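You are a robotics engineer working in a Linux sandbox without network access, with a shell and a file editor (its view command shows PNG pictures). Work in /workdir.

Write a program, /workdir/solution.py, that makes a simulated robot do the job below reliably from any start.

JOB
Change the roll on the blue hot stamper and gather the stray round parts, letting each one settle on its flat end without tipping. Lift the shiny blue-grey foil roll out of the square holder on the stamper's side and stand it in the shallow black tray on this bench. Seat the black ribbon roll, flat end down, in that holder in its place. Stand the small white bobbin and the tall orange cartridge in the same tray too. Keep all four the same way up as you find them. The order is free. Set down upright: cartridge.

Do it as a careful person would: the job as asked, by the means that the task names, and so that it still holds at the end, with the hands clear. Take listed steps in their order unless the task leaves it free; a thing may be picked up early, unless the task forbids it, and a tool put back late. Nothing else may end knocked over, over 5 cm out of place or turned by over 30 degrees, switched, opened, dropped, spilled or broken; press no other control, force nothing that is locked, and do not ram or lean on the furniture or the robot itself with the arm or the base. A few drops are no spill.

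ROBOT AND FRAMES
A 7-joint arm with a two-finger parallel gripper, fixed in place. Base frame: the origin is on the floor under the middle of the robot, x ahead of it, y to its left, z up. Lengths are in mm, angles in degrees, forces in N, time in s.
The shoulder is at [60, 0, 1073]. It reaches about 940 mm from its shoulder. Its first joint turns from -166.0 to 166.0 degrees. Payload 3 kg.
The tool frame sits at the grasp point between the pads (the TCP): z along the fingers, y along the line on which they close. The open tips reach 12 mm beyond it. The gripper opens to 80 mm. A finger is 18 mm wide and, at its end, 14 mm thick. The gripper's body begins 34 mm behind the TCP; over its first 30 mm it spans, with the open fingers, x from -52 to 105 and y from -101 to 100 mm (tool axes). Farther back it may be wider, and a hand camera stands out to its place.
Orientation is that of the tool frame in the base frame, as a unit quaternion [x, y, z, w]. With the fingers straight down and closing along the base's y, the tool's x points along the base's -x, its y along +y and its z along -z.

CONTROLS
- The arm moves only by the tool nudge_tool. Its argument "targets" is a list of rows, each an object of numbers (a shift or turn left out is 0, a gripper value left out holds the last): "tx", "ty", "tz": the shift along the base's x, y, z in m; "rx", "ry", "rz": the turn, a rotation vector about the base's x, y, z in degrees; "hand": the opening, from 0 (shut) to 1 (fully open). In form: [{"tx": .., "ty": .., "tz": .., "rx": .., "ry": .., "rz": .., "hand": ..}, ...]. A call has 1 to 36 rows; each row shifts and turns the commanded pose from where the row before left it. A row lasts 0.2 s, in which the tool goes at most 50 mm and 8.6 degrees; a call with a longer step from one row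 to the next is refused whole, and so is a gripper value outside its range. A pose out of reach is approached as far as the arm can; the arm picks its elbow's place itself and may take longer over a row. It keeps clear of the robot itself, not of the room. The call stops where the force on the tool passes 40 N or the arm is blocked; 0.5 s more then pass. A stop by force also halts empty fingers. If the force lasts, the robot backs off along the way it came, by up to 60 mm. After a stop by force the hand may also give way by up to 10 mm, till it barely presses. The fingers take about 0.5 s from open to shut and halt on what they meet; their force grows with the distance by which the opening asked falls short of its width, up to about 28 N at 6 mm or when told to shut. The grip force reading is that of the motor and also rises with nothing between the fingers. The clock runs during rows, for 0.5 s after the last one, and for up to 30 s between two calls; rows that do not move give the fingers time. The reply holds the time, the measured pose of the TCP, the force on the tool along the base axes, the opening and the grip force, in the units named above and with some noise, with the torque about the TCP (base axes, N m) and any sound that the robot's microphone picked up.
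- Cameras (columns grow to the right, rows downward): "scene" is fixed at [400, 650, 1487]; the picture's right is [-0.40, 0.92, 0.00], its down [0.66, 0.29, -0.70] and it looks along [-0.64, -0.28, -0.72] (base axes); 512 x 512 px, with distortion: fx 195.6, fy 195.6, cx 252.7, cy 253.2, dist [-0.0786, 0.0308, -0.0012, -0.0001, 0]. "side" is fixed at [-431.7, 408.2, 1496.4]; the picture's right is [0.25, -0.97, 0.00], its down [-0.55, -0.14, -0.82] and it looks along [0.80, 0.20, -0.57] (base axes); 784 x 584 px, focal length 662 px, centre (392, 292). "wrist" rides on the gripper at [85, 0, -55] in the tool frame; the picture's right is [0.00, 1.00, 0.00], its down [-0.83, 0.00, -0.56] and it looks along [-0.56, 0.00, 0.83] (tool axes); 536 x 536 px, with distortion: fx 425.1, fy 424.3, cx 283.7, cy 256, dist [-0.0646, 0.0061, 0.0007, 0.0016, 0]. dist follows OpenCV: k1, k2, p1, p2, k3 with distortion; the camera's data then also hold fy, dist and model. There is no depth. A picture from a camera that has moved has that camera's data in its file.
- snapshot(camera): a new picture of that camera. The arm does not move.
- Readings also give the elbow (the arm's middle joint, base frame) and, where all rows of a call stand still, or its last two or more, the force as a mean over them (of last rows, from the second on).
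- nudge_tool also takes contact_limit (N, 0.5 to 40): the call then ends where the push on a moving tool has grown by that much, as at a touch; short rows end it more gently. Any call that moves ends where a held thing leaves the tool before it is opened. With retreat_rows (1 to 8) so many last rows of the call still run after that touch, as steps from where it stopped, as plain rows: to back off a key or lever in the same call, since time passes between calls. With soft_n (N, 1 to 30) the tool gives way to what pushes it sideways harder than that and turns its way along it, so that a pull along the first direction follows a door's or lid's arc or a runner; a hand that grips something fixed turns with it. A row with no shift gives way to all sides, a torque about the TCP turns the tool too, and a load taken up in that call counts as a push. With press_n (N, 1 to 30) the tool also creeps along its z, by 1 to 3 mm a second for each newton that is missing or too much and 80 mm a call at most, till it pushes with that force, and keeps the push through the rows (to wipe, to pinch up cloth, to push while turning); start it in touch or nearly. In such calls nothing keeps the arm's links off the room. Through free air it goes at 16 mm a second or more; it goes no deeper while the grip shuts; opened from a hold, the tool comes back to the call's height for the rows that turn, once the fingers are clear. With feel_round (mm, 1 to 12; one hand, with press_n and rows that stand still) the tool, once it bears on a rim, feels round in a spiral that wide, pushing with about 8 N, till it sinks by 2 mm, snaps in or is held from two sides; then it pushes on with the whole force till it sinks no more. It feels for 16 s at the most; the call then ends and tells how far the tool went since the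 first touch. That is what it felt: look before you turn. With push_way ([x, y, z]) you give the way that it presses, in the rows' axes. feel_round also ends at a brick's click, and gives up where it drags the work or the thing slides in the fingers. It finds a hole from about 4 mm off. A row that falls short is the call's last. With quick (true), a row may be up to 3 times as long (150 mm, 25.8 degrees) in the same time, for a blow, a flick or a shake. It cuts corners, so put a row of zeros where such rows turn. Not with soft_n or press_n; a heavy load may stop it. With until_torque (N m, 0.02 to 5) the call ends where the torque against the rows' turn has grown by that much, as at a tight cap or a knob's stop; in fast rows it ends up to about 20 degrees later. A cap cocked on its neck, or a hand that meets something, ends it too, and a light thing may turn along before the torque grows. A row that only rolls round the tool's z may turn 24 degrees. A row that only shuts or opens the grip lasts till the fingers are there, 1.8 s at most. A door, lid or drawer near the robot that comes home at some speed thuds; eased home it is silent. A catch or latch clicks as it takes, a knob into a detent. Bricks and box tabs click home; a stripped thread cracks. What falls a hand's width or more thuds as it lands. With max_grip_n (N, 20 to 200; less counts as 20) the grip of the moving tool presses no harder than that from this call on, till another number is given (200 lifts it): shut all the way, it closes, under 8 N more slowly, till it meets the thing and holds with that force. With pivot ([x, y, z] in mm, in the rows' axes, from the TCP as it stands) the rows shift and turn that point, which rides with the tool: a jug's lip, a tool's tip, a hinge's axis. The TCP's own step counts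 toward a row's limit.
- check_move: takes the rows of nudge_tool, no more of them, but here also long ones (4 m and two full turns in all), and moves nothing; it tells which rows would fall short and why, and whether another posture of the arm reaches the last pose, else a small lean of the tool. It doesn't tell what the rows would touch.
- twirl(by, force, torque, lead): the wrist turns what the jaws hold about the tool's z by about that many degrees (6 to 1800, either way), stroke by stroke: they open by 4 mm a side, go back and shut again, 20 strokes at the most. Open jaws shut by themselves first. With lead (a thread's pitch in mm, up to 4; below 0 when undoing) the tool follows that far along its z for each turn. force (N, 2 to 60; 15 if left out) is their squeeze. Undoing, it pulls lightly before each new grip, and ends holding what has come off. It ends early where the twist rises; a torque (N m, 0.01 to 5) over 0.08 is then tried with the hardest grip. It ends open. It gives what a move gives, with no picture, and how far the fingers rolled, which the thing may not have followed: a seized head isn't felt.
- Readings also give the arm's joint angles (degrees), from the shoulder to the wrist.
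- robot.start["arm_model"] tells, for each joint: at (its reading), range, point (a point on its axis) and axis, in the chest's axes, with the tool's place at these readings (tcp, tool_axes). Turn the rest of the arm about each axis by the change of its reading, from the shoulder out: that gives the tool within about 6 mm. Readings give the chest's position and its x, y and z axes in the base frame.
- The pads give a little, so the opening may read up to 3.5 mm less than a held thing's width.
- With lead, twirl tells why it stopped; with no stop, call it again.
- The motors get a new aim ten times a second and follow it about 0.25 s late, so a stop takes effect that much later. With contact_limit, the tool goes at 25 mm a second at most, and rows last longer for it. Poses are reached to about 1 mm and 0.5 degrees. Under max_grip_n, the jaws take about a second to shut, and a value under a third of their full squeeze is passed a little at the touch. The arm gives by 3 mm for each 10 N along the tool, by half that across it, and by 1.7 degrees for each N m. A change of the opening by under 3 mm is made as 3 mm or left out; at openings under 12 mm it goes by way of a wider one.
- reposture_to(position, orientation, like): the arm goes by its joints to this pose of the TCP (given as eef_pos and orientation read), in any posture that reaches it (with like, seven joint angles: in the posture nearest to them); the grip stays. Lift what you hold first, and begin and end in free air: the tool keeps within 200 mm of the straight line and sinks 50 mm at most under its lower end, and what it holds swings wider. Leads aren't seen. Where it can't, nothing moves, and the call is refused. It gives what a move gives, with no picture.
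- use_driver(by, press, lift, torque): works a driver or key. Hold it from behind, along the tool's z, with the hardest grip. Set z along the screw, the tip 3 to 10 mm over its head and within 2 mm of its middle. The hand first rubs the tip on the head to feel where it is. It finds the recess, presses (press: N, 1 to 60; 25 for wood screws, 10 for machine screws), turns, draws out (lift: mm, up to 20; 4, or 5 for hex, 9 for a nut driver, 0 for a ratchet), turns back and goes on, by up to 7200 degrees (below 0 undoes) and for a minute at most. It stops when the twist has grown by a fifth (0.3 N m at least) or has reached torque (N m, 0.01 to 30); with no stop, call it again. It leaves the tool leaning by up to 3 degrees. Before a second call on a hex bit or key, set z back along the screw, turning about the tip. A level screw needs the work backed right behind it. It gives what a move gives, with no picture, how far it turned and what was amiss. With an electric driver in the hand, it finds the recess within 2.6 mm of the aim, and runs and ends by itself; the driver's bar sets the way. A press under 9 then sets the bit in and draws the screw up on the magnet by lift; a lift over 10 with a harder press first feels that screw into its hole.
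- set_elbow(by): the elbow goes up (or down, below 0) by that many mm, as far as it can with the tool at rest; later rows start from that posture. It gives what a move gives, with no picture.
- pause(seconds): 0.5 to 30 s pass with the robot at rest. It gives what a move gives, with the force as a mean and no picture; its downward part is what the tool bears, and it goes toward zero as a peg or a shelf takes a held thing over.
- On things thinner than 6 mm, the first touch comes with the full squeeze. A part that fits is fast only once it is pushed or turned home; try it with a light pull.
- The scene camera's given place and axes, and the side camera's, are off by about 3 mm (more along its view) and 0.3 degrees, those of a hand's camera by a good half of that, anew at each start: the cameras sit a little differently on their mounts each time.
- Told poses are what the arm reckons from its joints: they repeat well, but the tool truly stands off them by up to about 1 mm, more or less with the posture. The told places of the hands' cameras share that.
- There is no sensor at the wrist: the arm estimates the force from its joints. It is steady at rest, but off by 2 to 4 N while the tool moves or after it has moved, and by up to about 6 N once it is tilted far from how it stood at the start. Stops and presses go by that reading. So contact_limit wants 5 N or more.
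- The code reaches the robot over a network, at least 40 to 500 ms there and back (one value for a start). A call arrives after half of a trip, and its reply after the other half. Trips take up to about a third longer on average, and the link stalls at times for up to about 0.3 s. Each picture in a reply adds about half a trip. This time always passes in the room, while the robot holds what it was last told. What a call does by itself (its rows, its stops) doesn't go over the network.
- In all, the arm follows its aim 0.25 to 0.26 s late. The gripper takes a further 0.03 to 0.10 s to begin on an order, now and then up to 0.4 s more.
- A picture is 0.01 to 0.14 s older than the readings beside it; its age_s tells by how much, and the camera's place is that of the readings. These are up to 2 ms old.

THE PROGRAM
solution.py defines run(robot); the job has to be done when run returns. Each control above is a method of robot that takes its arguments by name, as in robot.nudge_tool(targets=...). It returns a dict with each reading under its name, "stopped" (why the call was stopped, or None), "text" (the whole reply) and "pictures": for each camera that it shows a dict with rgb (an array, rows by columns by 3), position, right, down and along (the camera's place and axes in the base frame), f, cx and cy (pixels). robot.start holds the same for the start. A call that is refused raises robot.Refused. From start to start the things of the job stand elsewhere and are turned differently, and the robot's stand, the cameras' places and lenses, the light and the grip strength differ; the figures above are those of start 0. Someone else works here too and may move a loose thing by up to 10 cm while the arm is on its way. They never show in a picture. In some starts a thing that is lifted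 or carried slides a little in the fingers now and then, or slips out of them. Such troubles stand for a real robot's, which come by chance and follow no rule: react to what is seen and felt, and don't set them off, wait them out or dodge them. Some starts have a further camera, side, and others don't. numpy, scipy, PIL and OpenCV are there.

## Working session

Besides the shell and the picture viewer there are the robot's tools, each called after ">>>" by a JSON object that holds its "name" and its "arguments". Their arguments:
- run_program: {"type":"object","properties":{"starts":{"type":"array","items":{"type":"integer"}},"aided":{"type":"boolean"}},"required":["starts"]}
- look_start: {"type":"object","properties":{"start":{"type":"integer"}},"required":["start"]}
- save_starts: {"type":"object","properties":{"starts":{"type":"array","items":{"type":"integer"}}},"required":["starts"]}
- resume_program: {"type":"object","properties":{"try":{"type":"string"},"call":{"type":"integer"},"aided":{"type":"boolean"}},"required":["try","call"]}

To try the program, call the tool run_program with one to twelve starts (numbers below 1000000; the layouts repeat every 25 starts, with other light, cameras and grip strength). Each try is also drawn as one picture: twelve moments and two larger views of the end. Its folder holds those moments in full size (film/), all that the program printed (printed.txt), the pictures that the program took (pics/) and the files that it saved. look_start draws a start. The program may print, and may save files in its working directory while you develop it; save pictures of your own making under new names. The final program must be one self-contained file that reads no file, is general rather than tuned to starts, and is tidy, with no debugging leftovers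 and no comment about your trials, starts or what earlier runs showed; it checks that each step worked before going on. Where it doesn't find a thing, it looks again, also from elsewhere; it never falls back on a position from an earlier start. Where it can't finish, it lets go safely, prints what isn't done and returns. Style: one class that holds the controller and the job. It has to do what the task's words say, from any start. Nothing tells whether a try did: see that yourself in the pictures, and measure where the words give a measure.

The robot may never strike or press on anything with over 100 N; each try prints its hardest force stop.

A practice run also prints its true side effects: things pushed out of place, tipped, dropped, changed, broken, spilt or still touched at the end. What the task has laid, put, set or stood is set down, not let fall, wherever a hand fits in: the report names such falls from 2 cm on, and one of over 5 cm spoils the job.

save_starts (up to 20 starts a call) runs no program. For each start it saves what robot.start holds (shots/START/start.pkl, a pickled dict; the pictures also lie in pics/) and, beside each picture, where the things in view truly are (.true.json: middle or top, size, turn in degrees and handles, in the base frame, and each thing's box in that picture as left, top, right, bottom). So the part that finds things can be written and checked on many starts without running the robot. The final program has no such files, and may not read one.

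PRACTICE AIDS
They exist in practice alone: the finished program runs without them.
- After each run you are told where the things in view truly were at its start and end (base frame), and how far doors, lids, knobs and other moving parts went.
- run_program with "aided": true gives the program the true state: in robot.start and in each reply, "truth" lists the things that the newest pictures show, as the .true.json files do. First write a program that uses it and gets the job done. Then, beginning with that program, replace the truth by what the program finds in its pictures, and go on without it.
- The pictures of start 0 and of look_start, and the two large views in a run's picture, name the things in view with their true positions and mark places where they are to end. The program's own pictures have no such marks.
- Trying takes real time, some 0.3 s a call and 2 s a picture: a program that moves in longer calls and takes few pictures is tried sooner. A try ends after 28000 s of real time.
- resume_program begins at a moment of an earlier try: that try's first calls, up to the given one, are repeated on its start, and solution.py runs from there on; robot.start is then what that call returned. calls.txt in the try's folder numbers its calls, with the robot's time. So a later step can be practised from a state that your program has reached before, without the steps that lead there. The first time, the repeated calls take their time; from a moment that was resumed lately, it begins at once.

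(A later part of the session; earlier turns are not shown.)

```bash
cd /workdir && cat src/a_head.py src/b_plan.py
```

```text
"""Change the hot stamper's roll and stand the stray round parts in the tray.

Lengths are in mm and angles in degrees. The work is done in the cell frame: its origin is on
the floor under the middle of the roll holder, x runs along the bench toward the second
machine, y toward the back of the bench, z up. Where the cell stands is found in the pictures.

A tool pose is (x, y, z, azimuth, lean). The fingers always close along a level line; azimuth
is the direction of the hand's camera side, and lean tips the hand's back toward that side.
"""
from collections import namedtuple

import cv2
import numpy as np
from scipy import ndimage, optimize
from scipy.spatial.transform import Rotation

UP = np.array([0.0, 0.0, 1.0])

# The furniture. Boxes are (x0, x1, y0, y1, z0, z1).
BENCH_Z = 743.0
BENCH = (-265, 935, -325, 275, 660, BENCH_Z)
HOLDER = (-35, 35, -35, 35, 945, 975.5)
HOLDER_FLOOR, HOLDER_WALL = 963.0, 4.0
MACHINE_PLACES = ((0, 0), (610, 70))
MACHINE = (
    *((-251, 1, -274 + 9.5 * i, 205, 743, 790 + 7 * i) for i in range(7)),  # base, sloping in front
    (-43, -17, -262, -232, 743, 827),    # buttons
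    (-233, -207, -262, -232, 743, 827),
    (-170, -80, -258, -232, 743, 824),
    (-236, -14, -186, 95, 824, 845),     # table
    (-233, -17, -172, 0, 824, 863),      # guides
    (-190, -60, -115, 15, 824, 885),     # nest
    (-242, -8, -60, 35, 824, 905),        # clamps
    (-204, -46, 10, 34, 824, 1115),      # guide rods
    (-201, -49, 55, 190, 824, 1115),     # column
    (-184, -66, -115, 52, 995, 1115),    # hot head
    (-202, -48, -154, 190, 1115, 1294),  # housing
    (-185, -68, -177, -154, 1160, 1205),  # dials
    (-147, -103, -87, -43, 1292, 1435),  # stroke screw
)
MACHINE_MIDDLE = -125
HOSE = ((-48, -15, 35, 65, 1090, 1142), (-21, -7, 33, 44, 1040, 1095), (-12, -5, 36, 52, 1010, 1046),
        (-14, -5, 45, 64, 975, 1018), (-25, -7, 56, 84, 925, 980), (-48, -18, 76, 112, 865, 932))
SURROUNDINGS = (
    (-450, 1050, 255, 400, 743, 1600),   # notices behind the bench
    (-450, -255, -250, 400, 743, 1600),  # post and notice on its left
    (900, 1050, -340, 400, 743, 1600),   # posts on its right
    (-450, 1050, -330, 400, 1540, 1600),  # lamp
)
# Edges of a machine that show well: the button panel, the table and the base.
MACHINE_EDGES = (
    ((-240, -267, 786), (-10, -267, 786)), ((-240, -214, 829), (-10, -214, 829)),
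    ((-230, -185, 842.5), (-20, -185, 842.5)), ((-245, -272, 770), (-5, -272, 770)),
    *(((x, -265, 787.5), (x, -216, 827.5)) for x in (-243, -7.5)),
    *(((x, -205, 830), (x, 0, 830)) for x in (-250.3, 0.3)),
    *(((x, -260, 767), (x, 100, 767)) for x in (-250.3, 0.3)),
)
BENCH_EDGES = [((x, -324, BENCH_Z), (x + 290, -324, BENCH_Z)) for x in (-250, 40, 330, 620)]
TRAY_HALF = np.array([75.0, 85.0])
TRAY_TOP, TRAY_FLOOR, TRAY_WALL = 765.0, 747.0, 4.0

# depth: how far under its top the pads take it. drums: the cylinders (radius, from, to) that
# make it up, along its axis from the middle. core: the radii of the card core in a roll's ends.
Part = namedtuple("Part", "radius height depth colour drums core")
PARTS = {
    "foil roll": Part(28.0, 40.0, 10.5, None, ((27.7, -20.2, 20.2),), (11.7, 13.9)),
    "ribbon roll": Part(27.0, 40.0, 10.5, "black", ((26.7, -20.2, 20.2),), (11.7, 13.9)),
    "bobbin": Part(19.5, 32.0, 12.0, "white", ((19.7, -16, -13), (9, -13, 13), (19.7, 13, 16)), ()),
    "cartridge": Part(18.5, 106.0, 19.0, "orange", ((15.7, -53, 48.2), (18.7, 48.2, 53)), ()),
}

# Low parts go first: in the tray they are least in the way of the hand.
GOALS = {"bobbin": "tray", "foil roll": "tray", "ribbon roll": "holder", "cartridge": "tray"}

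# The arm: modified Denavit-Hartenberg rows (a, d, alpha, sign, offset), and spheres
# (x, y, z, radius) that wrap each link. Link 7 is the tool.
JOINTS = ((0, 0, 0, 1, 0), (0, 0, -90, 1, 0), (0, 316, 90, 1, 0), (82.5, 0, 90, -1, 0),
          (-82.5, 384, -90, 1, 0), (0, 0, 90, -1, 180), (88, 0, 90, 1, 45))
FLANGE_TO_TOOL = (135.0, 207.0)
LEAST_ELBOW_BEND = 36.0
LINK_SPHERES = {
    2: [(0, 0, -80, 62), (40, 30, -20, 62), (82, 20, 0, 60), (82, 60, 0, 58)],
    3: [(0, 0, 20, 60), (0, 0, 60, 58), (-40, 30, 20, 60), (-82, 80, 0, 62)],
    4: [(0, 0, -240, 60), (0, 10, -200, 60), (0, 45, -165, 52), (0, 70, -130, 44),
        (0, 85, -90, 42), (0, 88, -50, 44), (0, 80, 0, 55), (0, 45, 0, 55)],
    5: [(0, 0, 0, 56), (45, 5, 5, 54), (88, 40, 0, 49), (88, 5, 0, 52), (88, -25, 0, 49)],
    6: [(0, 0, 78, 48), (30, 30, 82, 35), (48, 48, 82, 35)],
}
HAND_SPHERES = (
    [(x, y, -45, 14) for x in (-11, 11) for y in (-91, -68, -45, -22, 0, 22, 45, 68, 91)]
    + [(0, y, -76, 32) for y in (-74, -37, 0, 37, 74)] + [(0, 88, -108, 21)]
    + [(-40, y, z, 14) for y in (-6, 6) for z in (-53, -72)]
    + [(93, y, -65, 18) for y in (-8, 8)] + [(62, 0, -79, 12)])
FINGER_SPHERES = [(x, 7, z, 7.5) for x in (-3, 3) for z in (5.5, -4)] + [(0, 14, -21, 13)]
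FINGER_CORNER = np.array([9.0, 0.0, 9.35])
CAMERA_PLACE = np.array([85.0, 0.0, -55.0])
CAMERA_AXES = np.array([(0, 1, 0), (-0.827, 0, -0.562), (-0.562, 0, 0.827)]).T
# The outline of a finger's dark pad in the tool frame, with y counted from the pad's face.
PAD_SEAMS = (((9, 9, 9), (9, 9, -5.6)), ((8.5, 8, -5.6), (-9, 8, -5.6)),
             ((9, 1, 9.35), (9, 12, 9.35)), ((-8.45, 1, -5.6), (-8.45, 9, -5.6)))
LINK_MARGIN, HAND_MARGIN, FINGER_MARGIN, LOAD_MARGIN = 14.0, 6.0, 2.5, 7.0
TIPPING_MARGIN = 5.0  # kept from the standing cartridge on top of these
# The robot's own body in the base frame: upright capsules (x, y, z0, z1, radius) and its plate.
BODY_CAPSULES = ((60, 0, 740, 1073, 100), (-160, 165, 740, 1600, 45))
BODY_PLATE = (-200, 170, -135, 235, 600, 745)

# What the hand is like on a stretch: its opening, a part that is no obstacle to it, and the
# spheres that wrap what it carries.
Hand = namedtuple("Hand", "opening ignore load", defaults=(None, None))
# A way through tool poses, the posture in which it ends, and which start and end it joins.
Way = namedtuple("Way", "cost poses joints start end")
# A picture: its camera's place and axes in the base frame, its lens, its edges and colours, and
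# the readings beside it if it is the hand camera's.
View = namedtuple("View", "eye axes focal centre lens edges colours reading")
BLURS = (1.0, 2.0, 4.0, 8.0)

# Points that the hand's camera is aimed at when things are searched for, and from how far.
OVERVIEW = ((180, -90, BENCH_Z), 520)
HOLDER_VIEW = ((0, 0, 1003), 260)
SEARCH_VIEWS = (((470, -265, BENCH_Z), 400), ((180, 110, BENCH_Z), 430), ((-110, -300, BENCH_Z), 380),
                ((70, -130, BENCH_Z), 340), ((290, -130, BENCH_Z), 340), ((740, -170, BENCH_Z), 430))

CAUTIONS = (1.0, 0.6, 0.3)
SHALLOW_DEPTHS = (3.0, -1.0)  # for a part that stands too close to a machine for a full grasp
MOST_STEPS, MOST_SETBACKS = 70, 20
GRIP_FORCE = 40.0
FULL_OPEN = 80.0
STAND_OFF = 80.0
ROLL_STROKE = 44.0
HOVER = 32.0  # how high a part's foot is lifted over its floor: enough to pass the tray's rim
FIELD_ORIGIN, FIELD_END, FIELD_STEP = np.array([-450, -560, 620]), (1050, 330, 1580), 6.0

# A part as found in a picture: how much of it is in sight and how well that agrees with it.
Sighting = namedtuple("Sighting", "middle axis share edges colour")


class Setback(Exception):
    """A step did not work out."""


def turn_z(angle):
    """Rotation matrices about the upright axis."""
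    return Rotation.from_rotvec(np.multiply.outer(angle, UP), degrees=True).as_matrix()


def wrap(angle, period=360.0):
    """The equivalent angle nearest to zero."""
    return (angle + period / 2) % period - period / 2


def tool_axes(pose):
    """Rotation matrices of tool poses."""
    azimuth, lean = np.radians(pose[..., 3]), np.radians(pose[..., 4])
    ca, sa, cl, sl = np.cos(azimuth), np.sin(azimuth), np.cos(lean), np.sin(lean)
    rows = [[ca * cl, sa, -ca * sl], [sa * cl, -ca, -sa * sl], [-sl, 0 * sl, -cl]]
    return np.stack([np.stack(row, -1) for row in rows], -2)


def shifted(pose, offset):
    """Tool poses moved by an offset without turning."""
    offset = np.asarray(offset, float)
    return pose + np.concatenate([offset, np.zeros(offset.shape[:-1] + (2,))], -1)


def backed_off(pose, distance):
    """Tool poses drawn back along their fingers."""
    return shifted(pose, -distance * tool_axes(pose)[..., 2])


def walls(half_x, half_y, thickness, low, high):
    """The four walls of an open box round the z axis."""
    return [(-half_x, half_x, y, y + thickness, low, high) for y in (-half_y, half_y - thickness)] + [
        (x, x + thickness, -half_y, half_y, low, high) for x in (-half_x, half_x - thickness)]


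def box_distance(points, box):
    """Signed distance of points from a box."""
    box = np.asarray(box, np.float32)
    gap = np.maximum(box[::2] - points, points - box[1::2])
    return np.sqrt((np.maximum(gap, 0) ** 2).sum(-1)) + np.minimum(gap.max(-1), 0)


class RollChanger:
    """The controller and the job."""

    def __init__(self, robot):
        self.robot = robot
        self.reading = robot.start
        model = robot.start["arm_model"]
        self.limits = np.array(model["range"], float).T
        self.shoulder = np.add(robot.start["chest position"], model["point"][0])
        self.random = np.random.default_rng(0)
        self.field = self.distance_field()
        self.cell_origin, self.cell_axes = np.zeros(3), np.eye(3)
        self.camera_shift, self.camera_turn = np.zeros(3), np.eye(3)
        self.holder = None   # x, y
        self.tray = None     # x, y, heading
        self.parts = {}      # name: (middle, axis)
        self.unsure = {"tray", *PARTS}   # what has to be seen before the job goes on
        self.missing = set(self.unsure)  # what has to be searched for
        self.fallen = set()  # parts that slipped and have not been set down since
        self.held = None
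        self.hold = None     # middle and axis of the held part in the tool frame
        self.grip = 0.0      # the opening at which it was held when last seen
        self.bad_grasps = []
        self.holder_misses = 0
        self.vain_eyes = []  # where the camera has been in the present search
        self.setbacks = dict.fromkeys(PARTS, 0)
        self.caution = 1.0   # the share of the margins that is kept

    # ------------------------------------------------------------------ arm model

    def to_cell(self, points):
        return (np.asarray(points, float) - self.cell_origin) @ self.cell_axes

    def to_tray(self, points):
        return (points[..., :2] - self.tray[:2]) @ turn_z(self.tray[2])[:2, :2]

    def joints(self):
        return np.array(self.reading["joint angles"], float)

    def tool_rotation(self):
        return self.cell_axes.T @ Rotation.from_quat(self.reading["orientation"]).as_matrix()

    def pose(self):
        """The measured tool pose."""
        axes = self.tool_rotation()
        azimuth = np.arctan2(axes[0, 1], -axes[1, 1])
        lean = np.arctan2(-axes[2, 0], -axes[2, 2])
        return np.r_[self.to_cell(self.reading["eef_pos"]), np.degrees([azimuth, lean])]

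    def link_frames(self, joints):
        """Frames of the seven links and the tool, for a batch of postures."""
        frame = np.eye(4)
        frame[:3, :3], frame[:3, 3] = self.cell_axes.T, self.to_cell(self.shoulder)
        frames = np.empty((len(joints), 8, 4, 4))
        for i, (a, d, alpha, sign, offset) in enumerate(JOINTS):
            angle = np.radians(sign * joints[:, i] + offset)
            c, s = np.cos(angle), np.sin(angle)
            ca, sa = np.cos(np.radians(alpha)), np.sin(np.radians(alpha))
            step = np.zeros((len(joints), 4, 4))
            step[:, 0, 0], step[:, 1, 0], step[:, 2, 0] = c, s * ca, s * sa
            step[:, 0, 1], step[:, 1, 1], step[:, 2, 1] = -s, c * ca, c * sa
            step[:, :, 2], step[:, :, 3] = (0, -sa, ca, 0), (a, -sa * d, ca * d, 1)
            frames[:, i] = frame = frame @ step
        tool = np.eye(4)
        tool[:3, :3], tool[2, 3] = turn_z(FLANGE_TO_TOOL[0]), FLANGE_TO_TOOL[1]
        frames[:, 7] = frame @ tool
        return frames

    @staticmethod
    def jacobian(frames):
        axes = frames[:, :7, :3, 2] * np.array([row[3] for row in JOINTS])[:, None]
        arms = (frames[:, 7:, :3, 3] - frames[:, :7, :3, 3]) / 1000
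        return np.concatenate([np.cross(axes, arms), axes], -1).swapaxes(1, 2)

    def follow(self, joints, path):
        """Postures and frames that the arm, moving its joints least, takes along paths."""
        frames = self.link_frames(joints)
        goals = tool_axes(path)
        all_joints, all_frames = [], []
        for t in range(path.shape[1]):
            turn = np.cross(frames[:, 7, :3, :3], goals[:, t], axis=1).sum(-1) / 2
            error = np.concatenate([(path[:, t, :3] - frames[:, 7, :3, 3]) / 1000, turn], -1)
            jac = self.jacobian(frames)
            gram = jac @ jac.swapaxes(1, 2) + 2e-5 * np.eye(6)
            step = np.degrees(jac.swapaxes(1, 2) @ np.linalg.solve(gram, error[..., None]))[..., 0]
            joints = joints + step / np.maximum(1, np.abs(step).max(1, keepdims=True) / 20)
            frames = self.link_frames(joints)
            all_joints.append(joints)
            all_frames.append(frames)
        return np.stack(all_joints, 1), np.stack(all_frames, 1)

    # ------------------------------------------------------------------ clearance

    @staticmethod
    def furniture():
        left_hose = [(2 * MACHINE_MIDDLE - x1, 2 * MACHINE_MIDDLE - x0, *rest)
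                     for x0, x1, *rest in HOSE]
        machines = [np.add(box, (x, x, y, y, 0, 0))
                    for x, y in MACHINE_PLACES for box in (*MACHINE, *HOSE, *left_hose)]
        return [BENCH, HOLDER, *machines]

    def distance_field(self):
        """Signed distance from the furniture on a grid."""
        grid = np.ix_(*[np.arange(a, b, FIELD_STEP, dtype=np.float32)
                        for a, b in zip(FIELD_ORIGIN, FIELD_END)])
        field = np.float32(np.inf)
        for box in np.array([*self.furniture(), *SURROUNDINGS], np.float32):
            gaps = [np.maximum(box[2 * i] - g, g - box[2 * i + 1]) for i, g in enumerate(grid)]
            outside = np.sqrt(sum(np.maximum(gap, 0) ** 2 for gap in gaps))
            inside = np.minimum(np.maximum(np.maximum(gaps[0], gaps[1]), gaps[2]), 0)
            field = np.minimum(field, outside + inside)
        return field

    def room_distance(self, points, ignore):
        """Distance of points from the furniture, the tray's walls and the other parts."""
        shape, points = points.shape[:-1], points.reshape(-1, 3)
        cells = ((points - FIELD_ORIGIN) / FIELD_STEP).T
        distance = ndimage.map_coordinates(self.field, cells, order=1, mode="nearest")
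        near = np.flatnonzero(points[:, 2] < TRAY_TOP + 120)
        if self.tray is not None:
            gap = np.abs(self.to_tray(points[near])) - (TRAY_HALF - TRAY_WALL / 2)
            rim = np.hypot(*np.maximum(gap, 0).T) - np.minimum(gap.max(-1), 0) - TRAY_WALL / 2
< truncated lines 305-497 >
...branches])
            costs += [way.cost + 0.3 for way in branches]
            arrived = np.flatnonzero(np.isfinite(costs[:count]))
            if len(arrived):
                last_costs, joints[arrived] = self.rate(joints[arrived], goals[arrived], 5, last_hand)
                costs[arrived] += last_costs + end_costs[roots[arrived], picks[arrived]]
            for i in np.flatnonzero(np.isfinite(costs)):
                onward = goals[i] if i < count else targets[i:i + 1]
                way = Way(costs[i], np.vstack([branches[i].poses, onward]), joints[i],
                          roots[i], picks[i])
                (found if i < count else tree).append(way)
        return sorted(found, key=lambda way: way.cost)

    def polish(self, way, hand, last_hand, count=60):
        """The way to set a load down, made cheaper by moving its free poses about."""
        free, end = way.poses[:-2], way.poses[-3:]
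        while len(free) < 4:
            i = np.linalg.norm(np.diff(free[:, :3], axis=0), axis=1).argmax()
            free = np.insert(free, i + 1, (free[i] + free[i + 1]) / 2, 0)
        for size in np.geomspace(1, 0.15, 12):
            trials = np.repeat(free[None], count, 0)
            shape = trials[1:, 1:-1].shape
            trials[1:, 1:-1] += (size * self.random.normal(0, (45, 45, 35, 12, 2), shape)
                                 * (self.random.random(shape) < 0.4))
            costs, joints = self.rate(np.tile(self.joints(), (count, 1)), trials, 14, hand, True)
            costs += self.rate(joints, np.repeat(end[None], count, 0), 3, last_hand)[0]
            free = trials[costs.argmin()]
        return way._replace(poses=np.vstack([free, end[1:]]))

    def here(self):
        return Way(0.0, self.pose()[None], self.joints(), 0, None)

    def is_clear(self, poses, hands):
        """Whether the way from here through the poses is safe, checked in fine steps."""
        joints, pose = self.joints()[None], self.pose()
        for i, (goal, hand) in enumerate(zip(poses, hands)):
            move = np.abs(goal - pose)
            steps = int(np.linalg.norm(move[:3]) / 5 + move[3:].sum() / 2) + 1
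            cost, joints = self.rate(joints, np.array([[pose, goal]]), steps, hand, i == 0)
            if not np.isfinite(cost[0]):
                return False
            pose = goal
        return True

    def first_clear(self, ways, ends, hand, last_hand):
        """The first of the ways that stands a fine check."""
        last = ends.shape[1] - 1
        for way in ways[:12]:
            if self.is_clear(way.poses[1:], [hand] * (len(way.poses) - 1 - last) + [last_hand] * last):
                return way
        raise Setback("no clear way")

    def plan(self, ends, end_costs, hand, last_hand):
        """The best safe way from here through one of the ends."""
        ways = self.search([self.here()], ends, end_costs[None], hand, last_hand)
        return self.first_clear(ways, ends, hand, last_hand)

    # ------------------------------------------------------------------ grasps and places

    def fits_in_tray(self, name, point, margin=0.0):
        return (np.abs(self.to_tray(point)) < TRAY_HALF - PARTS[name].radius - margin).all()

    def gaps(self, name, points):
        """Room between the part, if it stood at these points, and the other parts."""
        gaps = np.full(len(points), 200.0)
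        for other, (middle, _) in self.parts.items():
            if other != name and middle[2] < HOLDER[4]:
                level = np.c_[points, np.full(len(points), middle[2])]
                gaps = np.minimum(gaps, self.part_distance(other, level) - PARTS[name].radius)
        return gaps

    def spots(self, name, place):
        """Points where the part may be set down, and what each costs.

        The place is the holder, the tray, the bench, or side: lying on the bench.
        """
        if place == "holder":
            return np.array([[*self.holder, HOLDER_FLOOR]]), np.zeros(1)
        if place != "tray":
            points = np.array([(x, y) for x in range(120, 260, 30) for y in range(-260, 120, 30)])
            tray_gap = (np.abs(self.to_tray(points)) - TRAY_HALF).max(1) - PARTS[name].radius
            gaps = np.minimum(self.gaps(name, points), tray_gap)
            gaps -= PARTS[name].height / 3 * (place == "side")
            away = np.linalg.norm(points - self.parts[name][0][:2], axis=1)
            costs = 9 * np.exp(-gaps / 40) + np.abs(points[:, 0] - 180) / 40 + 4 * np.exp(-away / 30)
            best = [i for i in np.argsort(costs)[:12] if gaps[i] > 15]
            return np.c_[points, np.full(len(points), BENCH_Z)][best], costs[best]
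        grid = np.array([(x, y) for x in (-1, 0, 1) for y in (-1, -0.4, 0.4, 1)])
        local = grid * (TRAY_HALF - TRAY_WALL - PARTS[name].radius - 12)
        points = self.tray[:2] + local @ turn_z(self.tray[2])[:2, :2].T
        gaps = self.gaps(name, points)
        waiting = sum(other != name and GOALS[other] == "tray" for other in self.pending())
        costs = 6.0 * waiting * (1 - np.abs(grid)).sum(1) + 4 * np.exp(-gaps / 20)
        good = (gaps > 10) & (points[:, 1] > BENCH[2] + 20)
        return np.c_[points, np.full(len(points), TRAY_FLOOR)][good], costs[good]

    def stand_off(self):
        return max(self.caution, 0.55) * STAND_OFF

    @staticmethod
    def releasing(name):
        return Hand(2 * PARTS[name].radius + 12, name)

    @staticmethod
    def reaching(name):
        return Hand(min(2 * PARTS[name].radius + 22, FULL_OPEN), name)

    def carrying(self, name, holds):
        return Hand(2 * PARTS[name].radius, name,
                    np.array([self.load_spheres(name, hold) for hold in holds]))

    def hand_now(self):
        return self.carrying(self.held, [self.hold]) if self.held else Hand(self.reading["grip_width"])

    @staticmethod
    def hold_at(placing, pose):
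        """A part's middle and axis in the tool frame of this pose, once the fingers have shut."""
        middle, axis = np.array([placing[0] - pose[:3], placing[1]]) @ tool_axes(pose)
        axis *= (0, 1, 0) if abs(axis[1]) > 0.7 else (1, 0, 1)
        return middle * (1, 0, 1), axis / np.linalg.norm(axis)

    def setting_down(self, name, place, hold, feet, azimuths):
        """Poses over, at and away from each foot point that set a held part down on it."""
        part, (middle, axis) = PARTS[name], hold
        lean, rise = np.degrees(np.arctan2(-axis[0], -axis[2])), part.height / 2
        if place == "side":
            lean, rise = 0 if axis[1] else lean - np.copysign(90, lean), part.radius
        poses = np.array([[*foot, azimuth, lean] for foot in feet for azimuth in azimuths])
        poses = shifted(poses, rise * UP - tool_axes(poses) @ middle)
        away = shifted(backed_off(poses, 0.8 * self.stand_off()), 0.2 * self.stand_off() * UP)
        return np.stack([shifted(poses, HOVER * UP), poses, away], 1)

    def place_ends(self, name, place, hold):
        """Ways down onto a place and back out, their costs, and the foot points they aim at."""
        if hold[1][1] and place != "side":
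            raise Setback(f"the {name} is held by its ends")
        feet, spot_costs = self.spots(name, place)
        if not len(feet):
            raise Setback(f"no room for the {name}")
        azimuths = np.arange(0, 360, 5 if len(feet) == 1 else 20)
        ends = self.setting_down(name, place, hold, feet, azimuths)
        costs = self.rate_ends(ends, self.releasing(name)) + np.repeat(spot_costs, len(azimuths))
        if place == "side":
            toward_robot = -(tool_axes(ends[:, 1]) @ hold[1])[:, 1]
            costs[toward_robot < 0.8] = np.inf
        return ends, costs + (ends[:, 1, 4] / 42) ** 2, np.repeat(feet, len(azimuths), 0)

    def grasps(self, name, place, depth):
        """Poses that take the part by its flank, or by its ends if it is short and stays lying."""
        part, (middle, axis) = PARTS[name], self.parts[name]
        point, most = middle + 2 * (1 - axis[2]) * UP, 155
        if place != "side":
            point, most = point + (part.height / 2 - depth) * axis, 90
        azimuths = np.degrees(np.arctan2(axis[1], axis[0])) + np.arange(0, 360, 10)
        poses = []
        for azimuth, (ahead, aside, rise) in zip(azimuths, axis @ turn_z(azimuths)):
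            if abs(aside) < 0.25:
                leans = np.arange(-most, most + 1, 5) + np.degrees(np.arctan2(ahead, rise))
                poses += [(*point, azimuth, lean) for lean in leans if abs(lean) <= 65]
            elif abs(aside) > 0.97 and place == "side" and part.height < 2 * part.radius:
                poses += [(*point, azimuth, lean) for lean in range(-65, 66, 5)]
        return np.array(poses)

    def plan_fetch(self, name, place, depth):
        """A way to a grasp of the part from which it can also be carried to the place."""
        grasps = self.grasps(name, place, depth)
        holds = [self.hold_at(self.parts[name], grasp) for grasp in grasps]
        kinds = np.round([axis for _, axis in holds], 2) @ (1, 1e3, 1e6)
        ends = np.stack([backed_off(grasps, self.stand_off()), grasps,
                         shifted(grasps, max(self.caution, 0.6) * HOVER * UP)], 1)
        last_hand = self.reaching(name)
        hand = last_hand._replace(ignore=None)
        costs = self.rate_ends(ends, last_hand) + (grasps[:, 4] / 42) ** 2
        for pose in self.bad_grasps:
            apart = grasps - pose
            apart[:, 3] = wrap(apart[:, 3])
            costs += 10 * np.exp(-(apart ** 2).sum(1) / 600)
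        onward, onward_costs, onward_kinds = [], [], []
        for kind in np.unique(kinds[np.isfinite(costs)]):
            place_ends, place_costs, _ = self.place_ends(name, place, holds[np.argmax(kinds == kind)])
            costs[kinds == kind] += place_costs.min()
            onward.extend(place_ends)
            onward_costs.extend(place_costs)
            onward_kinds.extend([kind] * len(place_costs))
        ways = self.search([self.here()], ends, costs[None], hand, last_hand)
        by_grasp = {way.end: way for way in reversed(ways)}
        ways = sorted(by_grasp.values(), key=lambda way: way.cost)[:40]
        if not ways:
            raise Setback(f"no way to the {name}")
        fitting = kinds[[way.end for way in ways], None] == onward_kinds
        carries = self.search(ways, np.array(onward), np.where(fitting, onward_costs, np.inf),
                              self.carrying(name, [holds[way.end] for way in ways]),
                              self.releasing(name))
        order = dict.fromkeys(carry.start for carry in carries)
        return self.first_clear([ways[i] for i in order], ends, hand, last_hand)

    def plan_carry(self, name, place):
        """A way to set the held part down at the place, and the foot point it aims at."""
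        ends, costs, feet = self.place_ends(name, place, self.hold)
        hand, last_hand = self.hand_now(), self.releasing(name)
        way = self.plan(ends, costs, hand, last_hand)
        way = self.first_clear([self.polish(way, hand, last_hand), way], ends, hand, last_hand)
        return way, feet[way.end]

    def plan_roll(self, name):
        """A way that sets the shut fingertips on a lying part and rolls it toward open bench."""
        middle, axis = self.parts[name]
        sides = np.outer((1, -1), np.cross(UP, axis)) / np.hypot(*axis[:2])
        goals, inside = middle + ROLL_STROKE * sides, self.fits_in_tray(name, middle)
        hub = self.tray[:2] if inside else OVERVIEW[0][:2]
        merits = -np.linalg.norm(goals[:, :2] - hub, axis=1)
        ahead = sides[np.argmax(merits + (0 if inside else 3) * self.open_room(name, goals))]
        poses = np.array([[*middle, azimuth, lean] for azimuth in range(0, 360, 15)
                          for lean in range(-55, 56, 10)])
        corners = FINGER_CORNER * np.c_[np.sign(poses[:, 4]), np.ones((len(poses), 2))]
        poses = shifted(poses, PARTS[name].radius * UP - 8 * ahead
                        - np.einsum("nij,nj->ni", tool_axes(poses), corners))
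        ends = np.stack([shifted(backed_off(poses, 30), 15 * UP), poses,
                         shifted(poses, ROLL_STROKE * ahead)], 1)
        last_hand = Hand(0.0, name)
        costs = self.rate_ends(ends, last_hand) + (poses[:, 4] / 42) ** 2
        return self.plan(ends, costs, Hand(self.reaching(name).opening), last_hand)

    def plan_view(self, target, distance):
        """A way to a pose from which the hand's camera sees the target, from a new side if it can."""
        leans = self.pose()[4] + np.arange(-24, 25, 8) if self.held else np.arange(-50, 31, 8)
        poses = np.array([[0, 0, 0, azimuth, lean] for azimuth in range(0, 360, 15) for lean in leans
                          for _ in range(2)], float)
        axes = tool_axes(poses)
        along = axes @ CAMERA_AXES @ ((0, -0.26, 0.965) if self.held else UP)
        eyes = target - distance * along * np.resize((1.0, 0.8), len(poses))[:, None]
        poses[:, :3] = eyes - axes @ CAMERA_PLACE
        sight = target + (eyes - target)[:, None] * np.linspace(0.15, 1, 12)[:, None]
        ends, hand = np.stack([poses, poses], 1), self.hand_now()
        last_hand = hand if self.held else Hand(FULL_OPEN)
        costs = (self.rate_ends(ends, last_hand) + 30 * (1 + along[:, 2]) + np.resize((0, 4), len(poses))
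                 + 8 * np.exp(-self.room_distance(sight, self.held).min(1) / 20))
        for eye in self.vain_eyes:
            costs += 8 * np.exp(-np.linalg.norm(eyes - eye, axis=1) / 80)
        return self.plan(ends, costs, hand, last_hand).poses[:-1]

    def cautiously(self, planner, *choices):
        """The first choice of arguments for which there is a plan, and the one with most room."""
        reason = Setback("nothing to plan")
        for choice in choices:
            for self.caution in CAUTIONS:
                try:
                    return planner(*choice), choice
                except Setback as setback:
                    reason = setback
        raise reason

    def plan_elbow(self):
        """By how much the elbow can safely rise with the tool at rest."""
        joints, pose = self.joints()[None], self.pose()[None, None]
        hand = self.hand_now()
        frames = self.link_frames(joints)
        first = top = frames[0, 3, 2, 3]
        least = min(self.slack(frames[None], hand).min(), 0) - 0.5
        for _ in range(120):
            idle = 2 * np.linalg.svd(self.jacobian(frames)[0])[2][-1]
            options, frames = self.follow(joints + [idle, -idle], np.repeat(pose, 2, 0))
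            best = np.argmax(frames[:, 0, 3, 2, 3])
            joints, frames = options[best], frames[best]
            play = np.minimum(joints - self.limits[0], self.limits[1] - joints).min()
            if frames[0, 3, 2, 3] < top + 0.05 or play < 8 or self.slack(frames[None], hand).min() < least:
                break
            top = frames[0, 3, 2, 3]
        return top - first
```

```bash
cd /workdir && sed -n 88,295p src/b_plan.py
```

```text
        """Distance of points from the furniture, the tray's walls and the other parts."""
        shape, points = points.shape[:-1], points.reshape(-1, 3)
        cells = ((points - FIELD_ORIGIN) / FIELD_STEP).T
        distance = ndimage.map_coordinates(self.field, cells, order=1, mode="nearest")
        near = np.flatnonzero(points[:, 2] < TRAY_TOP + 120)
        if self.tray is not None:
            gap = np.abs(self.to_tray(points[near])) - (TRAY_HALF - TRAY_WALL / 2)
            rim = np.hypot(*np.maximum(gap, 0).T) - np.minimum(gap.max(-1), 0) - TRAY_WALL / 2
            wall = np.hypot(np.maximum(rim, 0), np.maximum(points[near, 2] - TRAY_TOP, 0))
            distance[near] = np.minimum(distance[near], wall)
        for name, (middle, axis) in self.parts.items():
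            if name != ignore:
                near = np.flatnonzero(points[:, 2] < middle[2] + 170)
                berth = TIPPING_MARGIN * axis[2] * (name == "cartridge")
                distance[near] = np.minimum(distance[near],
                                            self.part_distance(name, points[near]) - berth)
        return distance.reshape(shape)

    def part_distance(self, name, points):
        middle, axis = self.parts[name]
        offset = points - middle
        along = offset @ axis
        across = np.sqrt(np.maximum((offset ** 2).sum(-1) - along ** 2, 0))
        gap = np.stack([across - PARTS[name].radius, abs(along) - PARTS[name].height / 2])
        return np.hypot(*np.maximum(gap, 0)) + np.minimum(gap.max(0), 0)

    def body_distance(self, points):
        """Distance of points from the robot's own column, mast and plate."""
        points = points @ self.cell_axes.T.astype(np.float32) + self.cell_origin.astype(np.float32)
        distance = box_distance(points, BODY_PLATE)
        for x, y, low, high, radius in BODY_CAPSULES:
            rise = points[..., 2] - np.clip(points[..., 2], low, high)
            gap = np.sqrt((points[..., 0] - x) ** 2 + (points[..., 1] - y) ** 2 + rise ** 2)
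            distance = np.minimum(distance, gap - radius)
        return distance

    def load_spheres(self, name, hold):
        """Spheres in the tool frame that wrap a part held like this."""
        part, (middle, axis) = PARTS[name], hold
        levels = np.linspace(-1, 1, 2 + int(part.height // 50)) * (part.height / 2 - 7)
        points = self.circles([(part.radius - 7, level) for level in levels], 8)[0]
        return np.c_[middle + points @ self.part_frames(axis), np.full(len(points), 9.0)]

    def slack(self, frames, hand):
        """Room left beyond its margin for each sphere of the arm, the hand and the load."""
        fingers = [(x, side * (y + hand.opening / 2), z, radius)
                   for x, y, z, radius in FINGER_SPHERES for side in (1, -1)]
        groups = [(link, spheres, LINK_MARGIN) for link, spheres in LINK_SPHERES.items()]
        groups += [(7, HAND_SPHERES, HAND_MARGIN), (7, fingers, FINGER_MARGIN)]
        if hand.load is not None:
            groups.append((7, hand.load[:, None], LOAD_MARGIN))
        points, reach = [], []
        for link, spheres, margin in groups:
            frame, spheres = frames[:, :, link].astype(np.float32), np.array(spheres, np.float32)
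            points.append(spheres[..., :3] @ frame[..., :3, :3].swapaxes(-1, -2)
                          + frame[..., None, :3, 3])
            reach.append(spheres[..., 3].reshape(-1, spheres.shape[-2])[0] + self.caution * margin)
        points = np.concatenate(points, 2)
        distance = self.room_distance(points, hand.ignore)
        wrist = sum(len(LINK_SPHERES[link]) for link in (2, 3, 4)) - 2
        distance[..., wrist:] = np.minimum(distance[..., wrist:],
                                           self.body_distance(points[:, :, wrist:]))
        return distance - np.concatenate(reach)

    @staticmethod
    def bench_room(points):
        """How far points are, seen from above, from the machines and the bench's front edge."""
        level = points * (1, 1, 0) + BENCH_Z * UP
        to_bases = [box_distance(level - (x, y, 0), (*MACHINE[0][:4], 0, 2000))
                    for x, y in MACHINE_PLACES]
        return np.min([*to_bases, level[..., 1] - BENCH[2]], 0)

    def open_room(self, name, points):
        """How much bare bench a part would have round it at these points."""
        room = np.minimum(self.bench_room(points), self.gaps(name, points[:, :2]) + 25)
        return np.minimum(room, (np.abs(self.to_tray(points)) - TRAY_HALF).max(1) + 15)

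    def fall_risk(self, tool, hand):
        """How badly a load would fall from these tool frames: least from low over bare bench."""
        points = hand.load[:, None, :, :3] @ tool[..., :3, :3].swapaxes(-1, -2)
        points += tool[..., None, :3, 3]
        height = points[..., 2].min(2) - hand.load[0, 0, 3] - TRAY_FLOOR
        high = 1 - np.exp(-np.maximum(height - HOVER, 0) / 35)
        room = self.open_room(hand.ignore, points.mean(2).reshape(-1, 3))
        return high + (0.2 + high) * np.clip((80 - room) / 50, 0, 1).reshape(high.shape)

    # ------------------------------------------------------------------ planning

    def rate(self, joints, poses, steps, hand, leaving=False):
        """Costs and last postures of ways through tool poses; infinite where one is not safe.

        A way that is leaving a tight place may begin inside the margins if it gains room.
        """
        share = np.arange(1, steps + 1)[:, None] / steps
        path = poses[:, :-1, None] * (1 - share) + poses[:, 1:, None] * share
        path = np.concatenate([poses[:, :1], path.reshape(len(poses), -1, 5)], 1)
        postures, frames = self.follow(joints, path)
        moves = np.abs(np.diff(path, axis=1, prepend=path[:, :1]))
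        moves = np.linalg.norm(moves[..., :3], axis=-1) + 2 * moves[..., 3:].sum(-1)
        travel = np.cumsum(moves, 1)[..., None]
        slack = self.slack(frames, hand)
        play = np.minimum(postures - self.limits[0], self.limits[1] - postures)
        play -= 5 * self.caution - 2
        play[..., 3] = np.minimum(play[..., 3], postures[..., 3] - LEAST_ELBOW_BEND)
        leaving = np.reshape(leaving, (-1, 1, 1))
        slack += leaving * np.maximum(0, 1 - slack[:, :1] - 0.1 * travel)
        play += leaving * np.maximum(0, 1 - play[:, :1] - 0.01 * travel)
        crowding = np.exp(-np.clip(slack, 0, 100) / 8).sum(-1)
        strain = np.exp(-np.clip(play, 0, 100) / 6).sum(-1)
        turns = np.abs(np.diff(postures, axis=1, prepend=postures[:, :1]))
        whip = (turns.max(-1) / (moves + 2)).max(1)
        cost = (((crowding + 2 * strain) * moves).sum(1) / 100 + travel[:, -1, 0] / 400
                + turns.sum((1, 2)) / 250 + 6 * np.maximum(whip - 0.7, 0))
        if hand.load is not None:
            cost += (self.fall_risk(frames[:, :, 7], hand) * moves).sum(1) / 40
        missed = np.linalg.norm(frames[:, :, 7, :3, 3] - path[..., :3], axis=-1) - 0.2 * moves
        safe = (slack.min((1, 2)) >= 0) & (play.min((1, 2)) >= 0) & (missed.max(1) < 2) & (whip < 2)
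        return np.where(safe, cost, np.inf), postures[:, -1]

    def bearing(self, poses):
        """Direction from the shoulder to the wrist."""
        offset = backed_off(poses, FLANGE_TO_TOOL[1])[..., :2] - self.to_cell(self.shoulder)[:2]
        return np.degrees(np.arctan2(offset[..., 1], offset[..., 0]))

    def plain_postures(self, poses):
        """Elbow-up postures that reach tool poses."""
        bearing = self.bearing(poses)
        joints = np.tile([0.0, -10, 0, 115, 0, 75, 0], (len(poses), 1))
        joints[:, 0] = wrap(bearing + np.degrees(np.arctan2(*self.cell_axes[1::-1, 0])))
        joints[:, 6] = bearing + 180 - poses[:, 3]
        home = np.c_[self.link_frames(joints)[:, 7, :3, 3], poses[:, 3], np.zeros(len(poses))]
        share = np.minimum(np.arange(1, 13) / 9, 1)[:, None]
        joints = self.follow(joints, home[:, None] * (1 - share) + poses[:, None] * share)[0][:, -1]
        roll_middle = self.limits[:, 6].mean()
        joints[:, 6] = roll_middle + wrap(joints[:, 6] - roll_middle)
        return joints

    def rate_ends(self, ends, hand):
        """Costs of the short ways with which a move may end, gone through in a plain posture."""
        return self.rate(self.plain_postures(ends[:, 0]), ends, 4, hand)[0]

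    def favourites(self, costs, count):
        """Indices drawn at random with a liking for low costs."""
        spread = self.random.choice((0.7, 2.0, 6.0), (count, 1))
        return np.argmin(costs - spread * self.random.gumbel(size=(count, len(costs))), 1)

    def unwound(self, ends, poses, joints):
        """The ends with azimuths to which the wrist can turn from these poses."""
        turn = wrap(ends[:, 0, 3] - poses[:, 3])
        roll = joints[:, 6] + wrap(self.bearing(ends[:, 0]) - self.bearing(poses)) - turn
        roll += self.random.normal(0, 25, len(roll)) - self.limits[:, 6].mean()
        ends = ends.copy()
        ends[..., 3] += (poses[:, 3] + turn + 360 * np.round(roll / 360) - ends[:, 0, 3])[:, None]
        return ends

    def detours(self, poses, goals, loaded):
        """Random poses between poses and goals, drawn toward the open space over the bench."""
        count = len(poses)
        share = np.clip(self.random.uniform(-0.3, 1.3, (count, 5)), 0, 1)
        share[:, 1] = share[:, 0]
        via = poses + (goals - poses) * share
        hub = self.random.normal((185, -200, 930), (70, 120, 100), (count, 3))
        boldness = self.random.random((count, 1))
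        via[:, :3] += (hub - via[:, :3]) * boldness * self.random.random((count, 3))
        via[:, 2] += self.random.uniform(0, 50, count)
        if loaded:
            low = np.minimum(poses[:, 2], goals[:, 2]) + self.random.uniform(0, 12, count)
            via[::3, 2] = low[::3]
        else:
            via[:, 4] *= 1 - boldness[:, 0] * self.random.random(count)
        return via

    def search(self, starts, ends, end_costs, hand, last_hand, rounds=(3, 9), count=120):
        """Safe ways from the starts through the ends, cheapest first, found by growing a tree.

        end_costs has one row a start, and hand.load one entry a start. last_hand is the hand
        on the stretches of an end.
        """
        if not np.isfinite(end_costs).any():
            return []
        tree = [Way(way.cost, way.poses[-1:], way.joints, i, None) for i, way in enumerate(starts)]
        least, found = end_costs.min(1), []
        for done in range(rounds[1]):
            if found and done >= rounds[0]:
                break
            depth = np.array([len(way.poses) for way in tree])
            rank = np.array([way.cost + least[way.start] for way in tree])
            branches = [tree[i] for i in self.favourites(rank - 1.5 * np.minimum(depth, done + 1),
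                                                         2 * count)]
            roots = np.array([way.start for way in branches])
            picks = np.empty(2 * count, int)
            for root in np.unique(roots):
                picks[roots == root] = self.favourites(end_costs[root], (roots == root).sum())
            poses = np.array([way.poses[-1] for way in branches])
            joints = np.array([way.joints for way in branches])
            goals = self.unwound(ends[picks], poses, joints)
            targets = goals[:, 0].copy()
            targets[count:] = self.detours(poses[count:], targets[count:], hand.load is not None)
            each = hand if hand.load is None else hand._replace(load=hand.load[roots])
            costs, joints = self.rate(joints, np.stack([poses, targets], 1), 16, each,
                                      [len(way.poses) == 1 for way in branches])
            costs += [way.cost + 0.3 for way in branches]
            arrived = np.flatnonzero(np.isfinite(costs[:count]))
            if len(arrived):
                last_costs, joints[arrived] = self.rate(joints[arrived], goals[arrived], 5, last_hand)
                costs[arrived] += last_costs + end_costs[roots[arrived], picks[arrived]]
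            for i in np.flatnonzero(np.isfinite(costs)):
                onward = goals[i] if i < count else targets[i:i + 1]
```

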